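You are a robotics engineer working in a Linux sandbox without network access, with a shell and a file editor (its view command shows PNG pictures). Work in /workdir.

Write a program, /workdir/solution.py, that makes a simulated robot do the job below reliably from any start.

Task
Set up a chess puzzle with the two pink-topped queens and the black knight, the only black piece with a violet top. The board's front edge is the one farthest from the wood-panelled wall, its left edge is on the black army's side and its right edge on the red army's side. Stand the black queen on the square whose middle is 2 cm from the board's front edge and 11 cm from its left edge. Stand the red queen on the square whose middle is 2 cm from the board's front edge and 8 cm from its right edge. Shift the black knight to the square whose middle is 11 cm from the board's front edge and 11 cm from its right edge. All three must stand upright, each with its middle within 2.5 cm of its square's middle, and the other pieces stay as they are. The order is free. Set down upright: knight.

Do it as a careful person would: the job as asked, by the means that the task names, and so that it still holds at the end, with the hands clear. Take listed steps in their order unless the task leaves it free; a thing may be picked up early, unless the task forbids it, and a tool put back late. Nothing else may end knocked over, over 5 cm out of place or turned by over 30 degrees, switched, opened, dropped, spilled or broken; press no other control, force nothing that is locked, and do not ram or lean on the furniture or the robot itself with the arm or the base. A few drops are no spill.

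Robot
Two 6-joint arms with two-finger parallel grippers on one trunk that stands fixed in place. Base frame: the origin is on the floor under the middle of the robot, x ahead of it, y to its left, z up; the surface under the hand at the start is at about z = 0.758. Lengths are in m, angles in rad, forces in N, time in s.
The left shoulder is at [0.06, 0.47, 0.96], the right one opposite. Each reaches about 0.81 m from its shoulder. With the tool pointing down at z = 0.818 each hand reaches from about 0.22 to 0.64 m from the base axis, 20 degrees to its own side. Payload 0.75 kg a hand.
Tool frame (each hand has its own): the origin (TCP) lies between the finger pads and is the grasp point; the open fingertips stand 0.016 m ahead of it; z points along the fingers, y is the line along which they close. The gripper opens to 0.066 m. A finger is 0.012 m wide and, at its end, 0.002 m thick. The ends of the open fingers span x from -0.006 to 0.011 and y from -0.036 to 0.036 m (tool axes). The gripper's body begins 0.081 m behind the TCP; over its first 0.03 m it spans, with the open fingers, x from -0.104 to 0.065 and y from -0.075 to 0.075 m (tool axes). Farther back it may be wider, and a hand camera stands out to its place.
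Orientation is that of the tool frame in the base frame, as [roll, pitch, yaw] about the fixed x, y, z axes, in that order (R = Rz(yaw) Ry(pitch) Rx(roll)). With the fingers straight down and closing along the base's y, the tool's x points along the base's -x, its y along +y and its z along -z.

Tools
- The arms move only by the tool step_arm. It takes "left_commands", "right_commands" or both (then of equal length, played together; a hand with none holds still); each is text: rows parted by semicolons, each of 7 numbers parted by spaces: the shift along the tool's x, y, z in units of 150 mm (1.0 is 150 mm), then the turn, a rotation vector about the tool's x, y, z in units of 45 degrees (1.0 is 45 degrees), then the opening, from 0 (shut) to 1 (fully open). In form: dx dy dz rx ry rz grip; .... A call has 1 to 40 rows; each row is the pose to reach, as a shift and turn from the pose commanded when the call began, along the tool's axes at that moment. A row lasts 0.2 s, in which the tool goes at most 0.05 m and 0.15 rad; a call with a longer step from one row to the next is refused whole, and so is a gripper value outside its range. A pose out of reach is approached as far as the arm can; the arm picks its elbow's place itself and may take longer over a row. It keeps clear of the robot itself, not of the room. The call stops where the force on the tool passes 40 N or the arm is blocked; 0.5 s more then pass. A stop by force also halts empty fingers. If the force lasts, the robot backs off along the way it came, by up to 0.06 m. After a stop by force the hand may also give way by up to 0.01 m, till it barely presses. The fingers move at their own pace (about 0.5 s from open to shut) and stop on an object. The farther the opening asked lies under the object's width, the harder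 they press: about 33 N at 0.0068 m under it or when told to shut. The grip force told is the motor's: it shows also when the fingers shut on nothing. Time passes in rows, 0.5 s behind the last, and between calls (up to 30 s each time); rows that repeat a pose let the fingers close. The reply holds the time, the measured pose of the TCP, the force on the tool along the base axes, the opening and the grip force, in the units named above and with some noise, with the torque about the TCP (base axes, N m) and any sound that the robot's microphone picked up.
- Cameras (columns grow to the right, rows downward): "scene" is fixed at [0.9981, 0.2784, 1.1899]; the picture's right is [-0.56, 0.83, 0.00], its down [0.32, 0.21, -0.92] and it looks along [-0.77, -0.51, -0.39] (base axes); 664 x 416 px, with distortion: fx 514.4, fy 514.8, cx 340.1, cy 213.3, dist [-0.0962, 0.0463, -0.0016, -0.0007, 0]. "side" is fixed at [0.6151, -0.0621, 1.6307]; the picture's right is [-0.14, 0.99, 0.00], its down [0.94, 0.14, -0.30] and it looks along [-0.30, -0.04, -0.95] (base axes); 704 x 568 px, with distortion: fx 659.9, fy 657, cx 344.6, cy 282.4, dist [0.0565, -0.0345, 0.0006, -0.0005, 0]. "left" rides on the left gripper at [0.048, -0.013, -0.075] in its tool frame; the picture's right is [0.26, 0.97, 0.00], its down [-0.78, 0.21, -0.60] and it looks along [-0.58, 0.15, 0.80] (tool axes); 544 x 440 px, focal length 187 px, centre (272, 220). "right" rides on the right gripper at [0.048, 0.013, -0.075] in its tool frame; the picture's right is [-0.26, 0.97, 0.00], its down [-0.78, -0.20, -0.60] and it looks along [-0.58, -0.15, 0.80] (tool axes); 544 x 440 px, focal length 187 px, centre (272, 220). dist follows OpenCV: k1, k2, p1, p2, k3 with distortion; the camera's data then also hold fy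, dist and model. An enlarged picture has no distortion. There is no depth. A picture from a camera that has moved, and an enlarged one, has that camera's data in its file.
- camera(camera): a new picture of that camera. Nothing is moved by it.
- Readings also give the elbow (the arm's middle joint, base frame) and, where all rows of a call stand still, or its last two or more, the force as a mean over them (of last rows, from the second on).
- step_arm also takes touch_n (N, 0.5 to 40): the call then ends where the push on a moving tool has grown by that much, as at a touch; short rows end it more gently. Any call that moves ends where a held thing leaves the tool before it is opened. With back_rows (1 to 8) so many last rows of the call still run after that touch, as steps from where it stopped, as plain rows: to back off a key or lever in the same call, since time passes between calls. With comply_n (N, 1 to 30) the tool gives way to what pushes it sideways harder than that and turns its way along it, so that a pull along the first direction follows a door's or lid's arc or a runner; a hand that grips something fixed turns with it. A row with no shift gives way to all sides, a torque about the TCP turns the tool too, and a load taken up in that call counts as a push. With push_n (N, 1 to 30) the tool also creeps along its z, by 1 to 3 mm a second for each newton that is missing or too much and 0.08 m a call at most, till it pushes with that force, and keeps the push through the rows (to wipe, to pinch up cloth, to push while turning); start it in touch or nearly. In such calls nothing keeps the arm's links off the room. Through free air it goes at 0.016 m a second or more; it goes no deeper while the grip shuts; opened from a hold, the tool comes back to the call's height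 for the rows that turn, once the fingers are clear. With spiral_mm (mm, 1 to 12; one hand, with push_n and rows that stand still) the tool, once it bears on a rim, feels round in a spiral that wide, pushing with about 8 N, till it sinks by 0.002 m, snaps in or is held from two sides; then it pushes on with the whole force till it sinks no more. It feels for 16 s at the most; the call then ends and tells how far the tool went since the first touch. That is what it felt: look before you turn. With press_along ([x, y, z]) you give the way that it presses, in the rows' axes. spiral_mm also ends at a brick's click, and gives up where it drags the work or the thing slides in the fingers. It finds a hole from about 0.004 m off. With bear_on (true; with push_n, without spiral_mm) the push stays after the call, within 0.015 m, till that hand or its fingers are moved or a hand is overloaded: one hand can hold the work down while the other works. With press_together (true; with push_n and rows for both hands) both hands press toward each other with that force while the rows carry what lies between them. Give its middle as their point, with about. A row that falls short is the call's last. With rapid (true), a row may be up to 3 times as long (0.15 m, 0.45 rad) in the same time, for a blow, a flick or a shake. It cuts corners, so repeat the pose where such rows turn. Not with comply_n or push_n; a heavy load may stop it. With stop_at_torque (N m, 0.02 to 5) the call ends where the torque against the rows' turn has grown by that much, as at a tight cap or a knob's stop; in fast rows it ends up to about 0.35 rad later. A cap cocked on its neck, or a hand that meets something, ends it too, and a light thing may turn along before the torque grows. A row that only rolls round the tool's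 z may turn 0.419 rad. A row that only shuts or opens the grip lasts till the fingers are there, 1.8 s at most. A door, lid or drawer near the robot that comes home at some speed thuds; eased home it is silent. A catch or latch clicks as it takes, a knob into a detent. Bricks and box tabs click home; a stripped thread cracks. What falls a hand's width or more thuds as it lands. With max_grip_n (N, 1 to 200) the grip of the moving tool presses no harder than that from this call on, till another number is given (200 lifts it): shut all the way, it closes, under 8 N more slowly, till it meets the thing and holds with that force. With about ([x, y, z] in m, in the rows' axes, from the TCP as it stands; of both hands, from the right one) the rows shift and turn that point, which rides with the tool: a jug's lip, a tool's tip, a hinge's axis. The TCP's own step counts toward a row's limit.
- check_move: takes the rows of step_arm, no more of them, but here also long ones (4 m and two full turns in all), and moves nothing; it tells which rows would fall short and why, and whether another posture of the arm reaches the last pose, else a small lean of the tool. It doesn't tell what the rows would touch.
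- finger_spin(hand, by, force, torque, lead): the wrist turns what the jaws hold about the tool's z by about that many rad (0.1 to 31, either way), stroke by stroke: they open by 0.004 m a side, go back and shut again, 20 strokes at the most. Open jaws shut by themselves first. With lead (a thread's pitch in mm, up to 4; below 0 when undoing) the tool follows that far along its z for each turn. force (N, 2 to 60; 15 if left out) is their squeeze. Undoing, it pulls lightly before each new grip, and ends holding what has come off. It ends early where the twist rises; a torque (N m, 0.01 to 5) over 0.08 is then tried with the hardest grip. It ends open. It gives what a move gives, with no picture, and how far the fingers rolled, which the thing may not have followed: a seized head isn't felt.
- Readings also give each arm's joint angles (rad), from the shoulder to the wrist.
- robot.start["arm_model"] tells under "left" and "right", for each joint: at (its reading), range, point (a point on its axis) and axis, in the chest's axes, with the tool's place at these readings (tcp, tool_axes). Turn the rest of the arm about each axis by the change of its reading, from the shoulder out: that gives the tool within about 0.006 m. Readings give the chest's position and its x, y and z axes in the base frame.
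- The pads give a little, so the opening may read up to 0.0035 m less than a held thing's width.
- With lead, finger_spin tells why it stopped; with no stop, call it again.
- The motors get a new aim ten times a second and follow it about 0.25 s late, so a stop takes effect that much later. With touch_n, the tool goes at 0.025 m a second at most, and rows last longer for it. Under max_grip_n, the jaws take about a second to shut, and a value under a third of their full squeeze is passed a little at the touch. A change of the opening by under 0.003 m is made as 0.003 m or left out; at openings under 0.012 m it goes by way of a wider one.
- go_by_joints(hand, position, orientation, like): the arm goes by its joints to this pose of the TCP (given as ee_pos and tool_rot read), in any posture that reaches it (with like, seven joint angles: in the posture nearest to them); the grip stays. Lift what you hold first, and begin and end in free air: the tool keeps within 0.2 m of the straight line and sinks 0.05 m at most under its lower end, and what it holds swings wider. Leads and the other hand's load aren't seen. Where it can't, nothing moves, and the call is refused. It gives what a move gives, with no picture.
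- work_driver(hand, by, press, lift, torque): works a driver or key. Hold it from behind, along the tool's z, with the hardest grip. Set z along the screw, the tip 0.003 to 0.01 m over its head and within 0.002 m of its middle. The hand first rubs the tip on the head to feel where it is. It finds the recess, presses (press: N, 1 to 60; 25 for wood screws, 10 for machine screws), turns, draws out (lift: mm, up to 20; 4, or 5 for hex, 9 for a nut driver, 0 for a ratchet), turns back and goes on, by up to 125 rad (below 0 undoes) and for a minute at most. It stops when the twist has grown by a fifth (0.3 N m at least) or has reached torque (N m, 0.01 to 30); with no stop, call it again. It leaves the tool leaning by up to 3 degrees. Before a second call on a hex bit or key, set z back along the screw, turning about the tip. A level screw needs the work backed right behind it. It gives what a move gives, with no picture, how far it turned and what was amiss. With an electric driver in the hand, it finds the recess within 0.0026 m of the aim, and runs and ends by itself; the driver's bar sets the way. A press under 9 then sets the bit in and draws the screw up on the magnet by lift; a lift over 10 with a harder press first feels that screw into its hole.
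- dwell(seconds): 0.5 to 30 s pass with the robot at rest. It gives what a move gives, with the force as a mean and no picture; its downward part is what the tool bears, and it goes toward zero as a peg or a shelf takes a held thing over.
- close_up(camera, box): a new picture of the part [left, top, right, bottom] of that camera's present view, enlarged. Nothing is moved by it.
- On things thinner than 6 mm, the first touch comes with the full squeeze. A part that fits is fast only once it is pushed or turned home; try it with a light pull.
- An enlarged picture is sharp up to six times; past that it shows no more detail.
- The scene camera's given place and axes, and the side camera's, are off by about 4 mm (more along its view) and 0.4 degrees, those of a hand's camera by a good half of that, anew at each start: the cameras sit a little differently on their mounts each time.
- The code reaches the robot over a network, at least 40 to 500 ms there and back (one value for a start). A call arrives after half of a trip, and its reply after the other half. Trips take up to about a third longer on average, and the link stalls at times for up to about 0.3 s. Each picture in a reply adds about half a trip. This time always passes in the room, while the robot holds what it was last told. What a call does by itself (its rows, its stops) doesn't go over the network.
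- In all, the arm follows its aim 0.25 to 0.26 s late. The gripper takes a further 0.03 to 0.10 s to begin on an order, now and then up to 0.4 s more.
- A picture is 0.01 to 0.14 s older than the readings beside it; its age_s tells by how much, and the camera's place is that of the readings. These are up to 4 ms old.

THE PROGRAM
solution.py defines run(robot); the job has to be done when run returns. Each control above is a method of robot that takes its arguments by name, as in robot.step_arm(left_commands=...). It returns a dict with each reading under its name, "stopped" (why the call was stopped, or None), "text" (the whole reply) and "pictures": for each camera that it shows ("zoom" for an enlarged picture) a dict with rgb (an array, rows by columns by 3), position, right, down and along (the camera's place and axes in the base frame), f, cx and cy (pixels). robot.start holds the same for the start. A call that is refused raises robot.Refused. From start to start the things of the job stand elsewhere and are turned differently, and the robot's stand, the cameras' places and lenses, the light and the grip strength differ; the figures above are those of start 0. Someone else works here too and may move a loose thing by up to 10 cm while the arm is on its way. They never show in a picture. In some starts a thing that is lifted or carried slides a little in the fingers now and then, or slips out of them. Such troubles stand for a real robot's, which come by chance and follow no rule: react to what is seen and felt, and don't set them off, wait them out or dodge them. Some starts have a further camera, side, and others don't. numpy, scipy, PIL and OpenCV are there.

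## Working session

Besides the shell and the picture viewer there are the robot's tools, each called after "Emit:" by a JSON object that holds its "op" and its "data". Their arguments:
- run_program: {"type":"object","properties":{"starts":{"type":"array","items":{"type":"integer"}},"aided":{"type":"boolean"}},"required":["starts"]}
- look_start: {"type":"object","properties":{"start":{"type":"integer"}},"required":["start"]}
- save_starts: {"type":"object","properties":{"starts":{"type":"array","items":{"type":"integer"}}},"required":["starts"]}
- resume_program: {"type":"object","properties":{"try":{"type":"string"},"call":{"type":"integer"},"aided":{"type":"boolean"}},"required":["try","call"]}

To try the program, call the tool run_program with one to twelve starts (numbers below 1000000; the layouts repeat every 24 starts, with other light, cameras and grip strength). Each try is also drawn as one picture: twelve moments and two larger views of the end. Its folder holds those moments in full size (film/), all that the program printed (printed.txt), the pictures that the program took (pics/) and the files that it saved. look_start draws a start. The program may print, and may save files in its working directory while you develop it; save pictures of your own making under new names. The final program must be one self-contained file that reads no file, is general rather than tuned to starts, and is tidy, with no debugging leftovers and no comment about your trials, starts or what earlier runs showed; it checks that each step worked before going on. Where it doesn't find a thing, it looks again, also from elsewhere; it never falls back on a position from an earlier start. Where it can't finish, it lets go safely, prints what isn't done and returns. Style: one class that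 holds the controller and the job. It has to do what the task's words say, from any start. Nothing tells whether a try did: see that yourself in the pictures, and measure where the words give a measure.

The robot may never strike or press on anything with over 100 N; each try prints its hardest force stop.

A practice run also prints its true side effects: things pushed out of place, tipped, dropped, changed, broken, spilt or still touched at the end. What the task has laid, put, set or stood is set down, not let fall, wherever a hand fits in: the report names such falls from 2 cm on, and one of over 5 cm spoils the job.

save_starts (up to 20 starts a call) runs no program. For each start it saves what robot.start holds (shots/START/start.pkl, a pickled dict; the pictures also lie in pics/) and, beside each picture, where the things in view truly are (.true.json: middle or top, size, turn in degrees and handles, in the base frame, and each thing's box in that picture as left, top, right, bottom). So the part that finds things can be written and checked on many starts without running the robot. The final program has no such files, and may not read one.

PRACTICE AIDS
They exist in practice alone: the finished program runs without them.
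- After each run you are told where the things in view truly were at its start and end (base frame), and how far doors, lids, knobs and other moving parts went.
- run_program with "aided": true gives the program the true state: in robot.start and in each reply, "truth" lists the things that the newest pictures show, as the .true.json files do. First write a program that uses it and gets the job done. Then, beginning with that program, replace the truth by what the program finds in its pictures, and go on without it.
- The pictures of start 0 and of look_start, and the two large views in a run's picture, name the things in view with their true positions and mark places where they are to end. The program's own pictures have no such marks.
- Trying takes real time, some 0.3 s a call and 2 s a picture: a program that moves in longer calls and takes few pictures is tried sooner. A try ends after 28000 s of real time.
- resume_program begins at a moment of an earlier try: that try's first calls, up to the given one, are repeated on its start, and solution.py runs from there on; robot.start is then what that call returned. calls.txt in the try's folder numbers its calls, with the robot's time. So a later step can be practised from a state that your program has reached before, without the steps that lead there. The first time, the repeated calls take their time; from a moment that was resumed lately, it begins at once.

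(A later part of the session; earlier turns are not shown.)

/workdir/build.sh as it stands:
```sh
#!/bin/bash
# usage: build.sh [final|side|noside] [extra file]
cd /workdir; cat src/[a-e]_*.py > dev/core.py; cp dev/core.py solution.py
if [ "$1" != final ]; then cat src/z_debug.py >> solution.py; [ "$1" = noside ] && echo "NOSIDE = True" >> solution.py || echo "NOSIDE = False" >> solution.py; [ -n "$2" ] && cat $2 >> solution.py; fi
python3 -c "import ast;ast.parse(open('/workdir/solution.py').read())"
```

```bash
cd /workdir && cat dev/sum.sh; cat runs/011_start0/printed.txt; cat runs/011_start0/log.txt | cut -c1-190; ls runs/011_start0
```

```text
#!/bin/bash
# summary of odd things in runs
for d in "$@"; do echo "== $d: $(grep map_pieces $d/log.txt | awk '{printf "%s ",$4}') | $(grep measure_held $d/log.txt | grep -v RAISED | tr -d '[]' | awk '{printf "%s,%s ",$3,$5}' | cut -c1-170)"; grep -E "RAISED|STOP|SOUND|False|Error" $d/log.txt | cut -c1-200 | head -12; done
2 move  [ 279.5  265.3 1110.2] hd -43 lean 9 str 440 err [-0.2 -0.3  0.6] gap 65.9 
4 move  [ 279.7 -265.7 1110.2] hd 43 lean 9 str 440 err [0.4 0.6 1.5] gap 65.9 
6 register  scene [-3.  -3.1 -2.3] [-0.1 -0.1  0.1] 
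6 register  scene [-0.6  0.   0.1] [ 0. -0.  0.] 
6 board_from  scene True (1.1s)
7 register  scene [-0.2 -0.3 -0.3] [-0.1 -0.1 -0. ] 
8 register  side [4.2 7.1 5.9] [-0.3  0.6 -0.1] 
8 map_pieces  n 31 k:-0.05/2 k:0.56/2 k:0.57/2 q:None/1 
9 register  scene [1.4 1.8 1.6] [ 0.1 -0.2  0. ] 
10 register  side [-0.1  0.2  1.1] [ 0.2 -0.6  0. ] 
15 move  [ 586.8 -234.6  977.9] hd 24 lean 12 str 576 err [-0.7 -0.4 -0.3] gap 65.9 
16 register search right [ 3.8 12.2  4.5] [ 3.1 -1.8 -0.4] 
17 move  [ 621.3 -300.4  936.8] hd 53 lean 15 str 572 err [-0.1  0.2 -0.1] gap 65.9 
18 register search right [-1.1  0.6 -0.1] [ 0.   0.  -0.1] 
19 move  [ 632.7 -201.   933.7] hd 25 lean 27 str 564 err [0.2 0.  0.4] gap 65.9 
20 register search right [ 0.9 -1.2  0.7] [-0.1 -0.  -0. ] 
21 move  [ 573.  -136.2  934.4] hd 52 lean 18 str 577 err [-0.6  0.5 -0.8] gap 65.9 
22 register search right [ 0.3  0.7 -0.2] [ 0.2 -0.1 -0. ] 
23 move  [ 508.9 -132.6  940.3] hd -17 lean 9 str 572 err [-0.9 -0.  -0.1] gap 65.9 
24 register search right [-0.7 -0.3 -0.1] [0.1 0.1 0. ] 
25 move  [416.2 -46.4 941.4] hd 50 lean 6 str 560 err [ 0.1 -0.5  0.7] gap 65.9 
26 register search right [0.4 0.6 0. ] [ 0.1 -0.1  0.1] 
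27 move  [ 455.1 -189.1  892.3] hd 58 lean -0 str 502 err [ 1.6 -0.3  0.7] gap 65.9 
28 register search right [0.1 0.2 0.3] [-0. -0.  0.] 
29 move  [ 335.  -111.2  962.3] hd 41 lean -0 str 492 err [-0.7 -0.5 -0.4] gap 65.9 
30 register search None 
30 calibrate_mount  True [ 44.   11.2 -71.9] 
30 map_pieces  n 31 k:0.02/10 k:0.54/7 k:0.56/5 q:0.09/6 q:0.45/3 
30 survey  board [ 638.9 -203.5  782.3] yaw -135.1 mat -200 n 31 off [ -8.8  -1.8  -5.1  33.  -42.9  -2.6   0.7   0.6  -2.   -0.   -4.   -0.2  -7.1   6.6   0.6   4.6   3.2  -1.7] 
     black knight mid [ 640.4 -138.2  802.5] tilt 0.0 | err [1.4 8.8 4.5] true tilt 0
     black queen mid [496.7  31.9 767.3] tilt 0.0 | err [2.7 7.9 4.3] true tilt 0
     red queen mid [410.6 -38.2 767.3] tilt 0.0 | err [3.6 8.8 4.3] true tilt 0 (4.7s)
30 plan  take [ 637.6 -141.4  813.8] hd 50 lean 33 str 569 put [ 617.5 -209.   813.8] hd 84 lean 33 str 573 cost 3.2 gap 36 
31 move  [ 637.6 -141.4  858.8] hd 50 lean 33 str 573 err [-0.8 -1.5 -2. ] gap 65.9 
32 register  right [ 0.  -0.4  0. ] [-0.1 -0.1 -0.1] 
32 watch  31 
33 fit_top  True mid [ 640.2 -138.3  802.4] tilt 0.1 | err [1.2 8.7 4.4] true tilt 0 
33 plan  take [ 637.6 -141.7  813.7] hd 51 lean 33 str 571 put [ 614.4 -202.2  813.8] hd -36 lean 33 str 574 cost 3.3 gap 36 
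34 move  [ 637.6 -141.7  847.7] hd 51 lean 33 str 573 err [-0.8 -1.  -0.7] gap 36.0 
35 register  right [-0.3 -0.1 -0.1] [-0.  0. -0.] 
35 watch  31 
36 fit_top  True mid [ 640.1 -138.5  802.5] tilt 0.1 | err [1.1 8.5 4.5] true tilt 0 
37 move fine [ 637.5 -141.8  842.8] hd 51 lean 33 str 572 err [0.4 0.6 3.6] gap 36.0 
38 move fine [ 637.5 -141.8  842.8] hd 51 lean 33 str 572 err [0.3 0.1 1.4] gap 36.0 
39 move  [ 637.5 -141.8  821.8] hd 51 lean 33 str 571 err [-0.4  0.8  0.5] gap 36.0 
40 register  right [ 0.2 -0.1  0.1] [-0. -0. -0.] 
40 watch  31 
41 fit_top  True mid [ 639.5 -138.9  802.8] tilt 0.4 | err [0.5 8.1 4.8] true tilt 0 
42 move  [ 636.7 -142.4  814.2] hd 51 lean 33 str 570 err [ 0.8 -0.3 -0.1] gap 36.0 
43 set_opening  gap 18.9 
44 fit_top  True mid [ 640.7 -138.1  802.3] tilt 0.9 | err [1.7 8.9 4.3] true tilt 0 
44 measure_held  [-9.   0.6 -4.5] axis [-53.3   0.  -84.6] 
45 move  [ 637.7 -142.6  827.8] hd 51 lean 33 str 571 err [-0.9 -0.2 -2.6] gap 18.9 
46 fit_top  True mid [ 639.4 -138.4  813.8] tilt 0.4 | err [1.4 8.6 3.8] true tilt 0 
46 measure_held  [-8.9  0.6 -4.6] axis [-53.7  -0.6 -84.3] 
46 route  n 23 z [827.9 828.  828.  828.  828.  828. ] 
47 move  [ 625.1 -172.6  828. ] hd 8 lean 33 str 544 err [-0.4  0.7 -1. ] gap 18.9 
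48 fit_top  True mid [ 629.2 -170.2  815.6] tilt 0.7 | err [1.2 9.8 4.6] true tilt 0 
48 measure_held  [-8.5  0.8 -5. ] axis [-53.2  -1.2 -84.6] 
49 register  right [ 0.4 -0.1 -0.3] [0.2 0.  0.1] 
49 watch  31 
50 move  [ 613.8 -202.7  827.9] hd -36 lean 33 str 576 err [ 0.1  1.4 -0. ] gap 18.5 
51 fit_top  True mid [ 618.6 -203.9  816.2] tilt 0.3 | err [ 4.6 10.1  4.2] true tilt 1 
51 measure_held  [-9.2  0.8 -4.3] axis [-53.8  -0.2 -84.3] 
52 register  right [-1.3 -0.7  0.2] [ 0.  -0.  -0.1] 
52 watch  31 
53 move  [ 612.  -202.8  819.4] hd -36 lean 32 str 575 err [-0.1  1.2 -1.3] gap 18.5 
54 fit_top  True mid [ 616.4 -204.   806.6] tilt 0.6 | err [ 3.4 10.   4.6] true tilt 1 
54 measure_held  [-9.   0.7 -4.6] axis [-53.7   0.1 -84.4] 
55 move  [ 613.4 -202.3  812.6] hd -36 lean 32 str 577 err [0.2 1.  1.7] gap 18.5 
56 fit_top  True mid [ 618.9 -204.2  802.4] tilt 0.2 | err [3.9 8.8 4.4] true tilt 1 
56 measure_held  [-9.6  0.7 -3.8] axis [-53.2  -0.1 -84.7] 
56 set_down   
57 set_opening  gap 35.6 
58 move  [ 613.5 -201.1  854.3] hd -36 lean 32 str 580 err [-0.3 -0.  -1. ] gap 35.6 
59 register  right [-0.1  0.  -0.1] [ 0. -0.  0.] 
59 watch  31 
60 fit_top  True mid [ 618.  -203.9  802.3] tilt 0.1 | err [3.  9.1 4.3] true tilt 0 
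60 advance  black knight (3.2s)
60 plan  take [495.5  28.5 781.6] hd 70 lean 30 str 573 put [ 576.1 -123.4  819.6] hd 36 lean 30 str 527 cost 0.6 gap 36 
61 move  [495.5  28.5 826.6] hd 70 lean 30 str 574 err [-0.4 -0.   1. ] gap 35.6 
62 register  None 
62 watch  31 
63 fit_top  True mid [495.9  32.  766.3] tilt 0.3 | err [1.9 8.  3.3] true tilt 0 
63 plan  take [494.5  28.6 780.6] hd 70 lean 30 str 572 put [ 576.1 -123.4  819.6] hd 36 lean 30 str 527 cost 0.6 gap 36 
64 move  [494.5  28.6 814.6] hd 70 lean 30 str 573 err [-0.4 -0.3  0.3] gap 35.6 
65 register  None 
65 watch  31 
66 fit_top  True mid [495.9  32.1 766.2] tilt 0.5 | err [1.9 8.1 3.2] true tilt 0 
67 move  [494.4  28.6 809.6] hd 70 lean 30 str 573 err [-0.6 -0.8 -0.8] gap 35.6 
68 move  [494.4  28.6 788.6] hd 70 lean 30 str 572 err [-0.3  0.4  0.8] gap 35.6 
69 register  None 
69 watch  31 
70 fit_top  True mid [495.8  32.2 766.4] tilt 0.6 | err [1.8 8.2 3.4] true tilt 0 
71 move  [494.3  28.7 780.7] hd 70 lean 30 str 572 err [ 0.7 -0.3 -0.5] gap 35.6 
72 set_opening  gap 17.4 
73 fit_top  True mid [496.3  32.3 766.2] tilt 0.3 | err [2.3 8.3 3.2] true tilt 0 
73 measure_held  [-8.5 -0.3 -5.7] axis [-49.7   0.4 -86.8] 
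74 move  [494.4  28.2 794.1] hd 70 lean 30 str 572 err [-0.6 -1.2 -3.8] gap 17.4 
75 fit_top  True mid [495.7  31.2 776.3] tilt 0.4 | err [2.7 8.2 3.3] true tilt 1 
75 measure_held  [-8.5 -0.3 -5.6] axis [-49.5   0.3 -86.9] 
75 route  n 30 z [795.2 795.2 813.2 813.2 813.2 813.2 833.2 833.2] 
76 move  [519.  -19.8 813.2] hd 59 lean 29 str 553 err [ 0.6 -0.5 -1.5] gap 17.4 
77 fit_top  True mid [522.1 -16.6 797.7] tilt 0.3 | err [2.1 8.4 2.7] true tilt 1 
77 measure_held  [-8.4 -0.2 -5.7] axis [-49.5   0.4 -86.9] 
78 register  None 
78 watch  31 
79 move  [547.2 -71.7 813.2] hd 48 lean 30 str 537 err [-0.  -0.3 -2.8] gap 17.4 
80 fit_top  True mid [550.1 -69.  796.6] tilt 0.3 | err [2.1 8.  3.6] true tilt 1 
80 measure_held  [-8.2 -0.2 -6. ] axis [-49.   -0.2 -87.2] 
81 register  right [1.1 0.1 0.8] [-0.  0. -0.] 
81 watch  31 
82 move  [ 575.6 -123.5  833. ] hd 36 lean 30 str 528 err [ 0.2 -0.6 -1.6] gap 17.4 
83 fit_top  True mid [ 579.1 -121.8  817.7] tilt 0.7 | err [3.1 8.2 4.7] true tilt 0 
83 measure_held  [-7.9 -0.1 -6.2] axis [-48.5   0.3 -87.5] 
84 register  right [-0.   0.2 -0.2] [ 0. -0.  0.] 
84 watch  31 
85 move  [ 575.7 -123.4  823.9] hd 36 lean 30 str 527 err [-0.5  0.4 -0.4] gap 17.4 
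86 fit_top  True mid [ 578.6 -120.8  809.8] tilt 0.8 | err [2.6 8.2 4.8] true tilt 0 
86 measure_held  [-7.9 -0.  -6.2] axis [-48.4   1.  -87.5] 
87 move  [ 575.6 -123.5  817.6] hd 36 lean 30 str 527 err [0.5 0.2 1.3] gap 17.4 
88 fit_top  True mid [ 579.4 -121.1  805.3] tilt 0.4 | err [2.4 7.9 4.3] true tilt 0 
88 measure_held  [-7.9 -0.1 -6.3] axis [-49.2   0.3 -87.1] 
88 set_down   
89 set_opening  gap 34.3 
90 move  [ 576.6 -122.9  859.2] hd 36 lean 30 str 530 err [-1.1 -0.2 -2.7] gap 34.3 
91 register  right [ 0.  -0.  -0.2] [ 0. -0. -0.] 
91 watch  31 
92 fit_top  True mid [ 578.9 -121.2  805.6] tilt 0.2 | err [2.9 7.8 4.6] true tilt 0 
92 advance  black queen (3.1s)
92 plan  take [412.8 -37.2 781.9] hd 23 lean 3 str 550 put [ 542.2 -161.2  819.9] hd 54 lean 3 str 569 cost 0.2 gap 36 (2.4s)
93 move  [412.8 -37.2 826.9] hd 23 lean 3 str 553 err [0.  1.5 0.5] gap 34.3 
94 register  None 
94 watch  31 
95 fit_top  True mid [410.9 -37.6 766.9] tilt 0.0 | err [3.9 9.4 3.9] true tilt 0 
95 plan  take [413.  -36.7 781.5] hd 23 lean 3 str 550 put [ 542.2 -161.2  819.9] hd 54 lean 3 str 569 cost 0.2 gap 36 (2.4s)
96 move  [413.  -36.7 815.5] hd 23 lean 3 str 552 err [-0.2  0.2  0.7] gap 34.3 
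97 register  None 
97 watch  31 
98 fit_top  True mid [411.2 -37.3 766.8] tilt 0.0 | err [4.2 9.7 3.8] true tilt 0 
99 move  [413.3 -36.3 810.5] hd 23 lean 3 str 552 err [ 0.5  0.4 -0.1] gap 34.3 
100 move  [413.3 -36.3 789.5] hd 23 lean 3 str 551 err [0.4 0.  0.5] gap 34.3 
101 register  None 
101 watch  31 
102 fit_top  True mid [410.9 -37.9 766.8] tilt 0.1 | err [3.9 9.1 3.8] true tilt 0 
103 move  [413.  -37.  781.4] hd 23 lean 3 str 550 err [0.4 1.1 0.9] gap 34.3 
104 set_opening  gap 17.4 
105 fit_top  True mid [410.  -37.6 767. ] tilt 0.2 | err [3.  8.4 4. ] true tilt 0 
105 measure_held  [ 3.2 -0.1 -8. ] axis [ -5.9   0.4 -99.8] 
106 move  [413.3 -35.9 796.2] hd 23 lean 3 str 551 err [-0.2 -0.4 -0.9] gap 17.4 
107 fit_top  True mid [409.8 -38.  780. ] tilt 0.3 | err [3.8 9.  4. ] true tilt 0 
107 measure_held  [ 3.1 -0.1 -8. ] axis [ -5.8   0.4 -99.8] 
107 route  n 31 z [796.5 796.5 796.5 814.5 814.5 814.5 834.5 834.5] 
108 move  [456.7 -77.2 814.5] hd 34 lean 3 str 551 err [-0.7  0.3 -0.9] gap 17.4 
109 fit_top  True mid [453.2 -79.  798.5] tilt 0.2 | err [3.2 9.  3.5] true tilt 0 
109 measure_held  [ 3.2 -0.1 -8.1] axis [ -5.3   0.3 -99.9] 
110 register  None 
110 watch  31 
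111 move  [ 500.4 -118.   814.4] hd 44 lean 3 str 557 err [-0.1  0.   0.1] gap 17.4 
112 fit_top  True mid [ 497.2 -120.8  800. ] tilt 0.7 | err [3.2 8.2 5. ] true tilt 0 
112 measure_held  [ 3.5  0.  -8.6] axis [ -6.4  -0.  -99.8] 
113 register  right [-0.8 -0.4  0.1] [0. 0. 0.] 
113 watch  31 
114 move  [ 543.2 -159.8  833.8] hd 54 lean 3 str 572 err [ 0.  -0.2  1.2] gap 17.4 
115 fit_top  True mid [ 541.  -163.   820.1] tilt 0.5 | err [3.  8.  5.1] true tilt 0 
115 measure_held  [ 3.3 -0.  -8.3] axis [ -5.3  -0.4 -99.9] 
116 register  right [-0.5  0.2  0.1] [-0.1  0.   0. ] 
116 watch  31 
117 move  [ 542.7 -160.1  825.4] hd 54 lean 3 str 571 err [-0.4  0.  -1.3] gap 17.4 
118 fit_top  True mid [ 540.3 -162.9  809. ] tilt 0.2 | err [2.3 9.1 5. ] true tilt 0 
118 measure_held  [ 3.1 -0.1 -8.1] axis [ -4.9   0.2 -99.9] 
119 move  [ 542.9 -160.2  818.9] hd 54 lean 3 str 571 err [-0.1  0.1  1.8] gap 17.4 
120 fit_top  True mid [ 540.6 -163.   805.7] tilt 0.3 | err [1.6 8.  4.7] true tilt 0 
120 measure_held  [ 3.2 -0.1 -8.2] axis [ -5.3  -0.1 -99.9] 
120 set_down   
121 set_opening  gap 34.3 
122 move  [ 543.3 -159.7  860.5] hd 54 lean 3 str 576 err [ 0.1  0.2 -1.1] gap 34.3 
123 register  right [0.1 0.  0.1] [ 0. -0. -0.] 
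123 watch  31 
124 fit_top  True mid [ 541.3 -162.6  805.2] tilt 0.0 | err [2.3 8.4 4.2] true tilt 0 
124 advance  red queen (6.5s)
125 move  [ 279.7 -265.7 1110.2] hd 43 lean 9 str 437 err [ 0.2 -1.1  0.7] gap 34.3 
130 move  [ 577.5 -238.8  975.5] hd 24 lean 15 str 560 err [-0.4 -1.5 -0.3] gap 65.9 
131 register  right [-0.2  0.2 -0.7] [-0.   0.   0.1] 
132 move  [ 621.3 -300.4  936.8] hd 53 lean 15 str 578 err [ 0.3 -0.1  2.6] gap 65.9 
133 register  right [-0.1  0.2 -0.2] [-0.   0.1 -0.1] 
134 move  [ 632.7 -201.   933.7] hd 25 lean 27 str 568 err [0.8 0.2 1.9] gap 65.9 
135 register  right [ 0.8 -0.  -0.3] [ 0.  -0.1  0. ] 
136 move  [ 568.1 -142.3  931.6] hd 52 lean 21 str 563 err [0.8 0.6 1.3] gap 65.9 
137 register  right [-0.  -0.2  0.2] [-0.  -0.1 -0. ] 
138 move  [ 508.9 -132.6  940.3] hd -17 lean 9 str 573 err [-0.5  0.7  0.7] gap 65.9 
139 register  right [0.  0.2 0.2] [ 0. -0.  0.] 
140 move  [416.2 -46.4 941.4] hd 50 lean 6 str 562 err [-0.8 -0.1 -1. ] gap 65.9 
141 register  right [-0.1 -0.5  0. ] [ 0.  0. -0.] 
142 move  [ 455.1 -189.1  892.3] hd 58 lean -0 str 504 err [0.3 0.2 1. ] gap 65.9 
143 register  right [ 0.2  0.2 -0.1] [-0.  0.  0.] 
144 move  [ 335.  -111.2  962.3] hd 41 lean -0 str 493 err [-0.6 -1.3  0.3] gap 65.9 
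145 register  None 
145 map_pieces  n 31 k:0.02/9 k:0.56/7 k:0.56/6 q:0.55/10 q:0.01/10 
146 move  [ 279.7 -265.7 1110.2] hd 43 lean 9 str 438 err [ 0.4 -0.2  0.7] gap 65.9 
calls.pkl
calls.txt
film
film.png
log.txt
pics
printed.txt
solution.py
```

View /workdir/runs/011_start0/film.png

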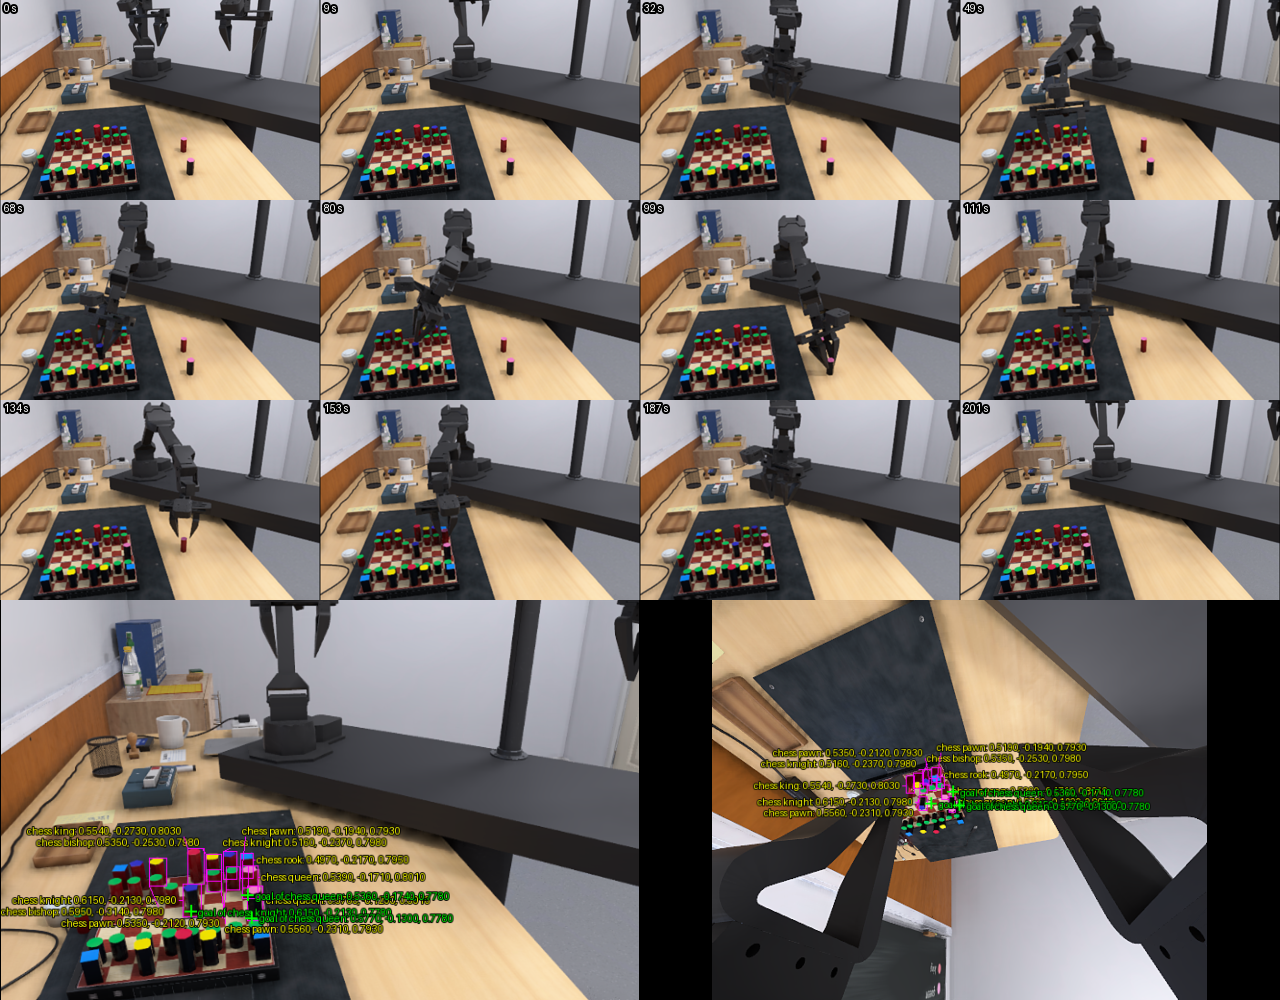

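```bash
cd /workdir && dev/sum.sh runs/011*; ./build.sh noside
```

```text
== runs/011_start0: 31 31 31  | -9.,-4.5 -8.9,-4.6 -8.5,-5. -9.2,-4.3 -9.,-4.6 -9.6,-3.8 -8.5,-5.7 -8.5,-5.6 -8.4,-5.7 -8.2,-6. -7.9,-6.2 -7.9,-6.2 -7.9,-6.3 3.2,-8. 3.1,-8. 3.2,-8.1 3.5,-8.6 3.3,-8.3 3
== runs/011_start5: 31 31 31  | -11.6,-6.9 -11.,-7.6 -12.3,-6. -12.,-6.2 -11.9,-2.6 -12.2,-2.1 -11.9,-2.5 -11.4,-3.1 -11.8,-2.6 -11.4,-3.1 -11.7,-2.8 -3.9,-9.1 -3.9,-9.1 -3.9,-9.1 -3.7,-9.3 -3.9,-9.1 -3
```

Emit:
{"op": "run_program", "data": {"starts": [27,38], "aided": true}}

```text
start 27: the program ran to its end; ended at 269 s after 140 calls; force stops 0; side effects: none; picture: runs/012_start27/film.png
truly, at the start (base frame, m): chess knight middle [0.603, -0.182, 0.798], turned -123.0 degrees; chess square e5 top [0.58, -0.249, 0.778], turned -135.0 degrees; chess queen middle [0.45, 0.015, 0.763], turned -177.0 degrees; chess square h4 top [0.541, -0.166, 0.778], turned -135.0 degrees; chess queen middle [0.393, -0.064, 0.763], turned 151.0 degrees; chess square h6 top [0.501, -0.209, 0.778], turned -135.0 degrees; chess rook middle [0.461, -0.252, 0.795], turned -136.0 degrees; chess knight middle [0.48, -0.272, 0.798], turned -105.0 degrees; chess pawn middle [0.483, -0.23, 0.793], turned -143.0 degrees; chess bishop middle [0.5, -0.288, 0.798], turned -49.0 degrees; chess pawn middle [0.5, -0.247, 0.793], turned 175.0 degrees; chess king middle [0.519, -0.308, 0.803], turned -93.0 degrees; chess pawn middle [0.52, -0.267, 0.793], turned -80.0 degrees; chess pawn middle [0.58, -0.128, 0.793], turned -97.0 degrees; chess rook middle [0.597, -0.104, 0.795], turned -135.0 degrees; chess bishop middle [0.56, -0.349, 0.798], turned -77.0 degrees
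truly, at the end (base frame, m): chess knight middle [0.583, -0.249, 0.798], turned -85.0 degrees; chess square e5 top [0.58, -0.249, 0.778], turned -135.0 degrees; chess queen middle [0.541, -0.164, 0.801], turned 157.0 degrees; chess square h4 top [0.541, -0.166, 0.778], turned -135.0 degrees; chess queen middle [0.503, -0.206, 0.801], turned 174.0 degrees; chess square h6 top [0.501, -0.209, 0.778], turned -135.0 degrees; chess rook middle [0.461, -0.252, 0.795], turned -136.0 degrees; chess knight middle [0.48, -0.272, 0.798], turned -105.0 degrees; chess pawn middle [0.483, -0.23, 0.793], turned -143.0 degrees; chess bishop middle [0.5, -0.288, 0.798], turned -49.0 degrees; chess pawn middle [0.5, -0.247, 0.793], turned 175.0 degrees; chess king middle [0.519, -0.308, 0.803], turned -93.0 degrees; chess pawn middle [0.52, -0.267, 0.793], turned -80.0 degrees; chess bishop middle [0.56, -0.349, 0.798], turned -77.0 degrees; chess board middle [0.558, -0.293, 0.769], turned -135.0 degrees; chess pawn middle [0.583, -0.288, 0.793], turned -141.0 degrees
truly, parts that move: chess board half turns from 0 (shut) to 180 (open) degrees: 0 at the start, 0 to 0 on the way, -0 at the end

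start 38: the program ran to its end; ended at 204 s after 142 calls; force stops 0; side effects: none; picture: runs/012_start38/film.png
truly, at the start (base frame, m): chess knight middle [0.622, -0.152, 0.798], turned 102.0 degrees; chess square e5 top [0.615, -0.213, 0.778], turned -135.0 degrees; chess queen middle [0.509, 0.004, 0.763], turned -56.0 degrees; chess square h4 top [0.577, -0.13, 0.778], turned -135.0 degrees; chess queen middle [0.39, -0.098, 0.763], turned 62.0 degrees; chess square h6 top [0.536, -0.174, 0.778], turned -135.0 degrees; chess rook middle [0.497, -0.217, 0.795], turned -136.0 degrees; chess knight middle [0.516, -0.237, 0.798], turned -105.0 degrees; chess pawn middle [0.519, -0.194, 0.793], turned -143.0 degrees; chess bishop middle [0.535, -0.253, 0.798], turned -49.0 degrees; chess pawn middle [0.535, -0.212, 0.793], turned 175.0 degrees; chess king middle [0.554, -0.273, 0.803], turned -93.0 degrees; chess pawn middle [0.556, -0.231, 0.793], turned -80.0 degrees; chess bishop middle [0.595, -0.314, 0.798], turned -77.0 degrees; chess board middle [0.593, -0.257, 0.769], turned -135.0 degrees; chess pawn middle [0.618, -0.253, 0.793], turned -141.0 degrees
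truly, at the end (base frame, m): chess knight middle [0.615, -0.215, 0.798], turned 151.0 degrees; chess square e5 top [0.615, -0.213, 0.778], turned -135.0 degrees; chess queen middle [0.578, -0.129, 0.801], turned -83.0 degrees; chess square h4 top [0.577, -0.13, 0.778], turned -135.0 degrees; chess queen middle [0.538, -0.171, 0.801], turned 54.0 degrees; chess square h6 top [0.536, -0.174, 0.778], turned -135.0 degrees; chess rook middle [0.497, -0.217, 0.795], turned -136.0 degrees; chess knight middle [0.516, -0.237, 0.798], turned -105.0 degrees; chess bishop middle [0.535, -0.253, 0.798], turned -49.0 degrees; chess pawn middle [0.519, -0.194, 0.793], turned -143.0 degrees; chess pawn middle [0.535, -0.212, 0.793], turned 175.0 degrees; chess king middle [0.554, -0.273, 0.803], turned -93.0 degrees; chess pawn middle [0.556, -0.231, 0.793], turned -80.0 degrees; chess bishop middle [0.595, -0.314, 0.798], turned -77.0 degrees
truly, parts that move: chess board half turns from 0 (shut) to 180 (open) degrees: 0 at the start, 0 to 0 on the way, -0 at the end
```

```bash
cd /workdir && dev/sum.sh runs/012*; ./build.sh side
```

```text
== runs/012_start27: 24 31 31  | -5.3,-5.1 -5.5,-4.8 -5.3,-5.2 -5.3,-5.1 -5.4,-5. -3.8,-8.2 -3.9,-8.2 -3.8,-8.3 -3.7,-8.4 -3.7,-8.4 -3.6,-8.5 -3.5,-8.7 3.8,-8.2 3.9,-8.3 3.8,-8.2 3.8,-8.3 3.8,-8.3 3.9,-8
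== runs/012_start38: 28 31 31  | -7.2,-6.5 -7.4,-6.3 -5.7,-6.4 -5.7,-6.3 -5.8,-6.2 -6.2,-5.7 -6.4,-6.5 -5.9,-5.1 -4.8,-6.5 -5.1,-6. -4.9,-6.3 -4.7,-6.7 -4.9,-6.4 3.4,-8.4 3.3,-8.2 3.3,-8.2 3.3,-8.3 3.4,-
```

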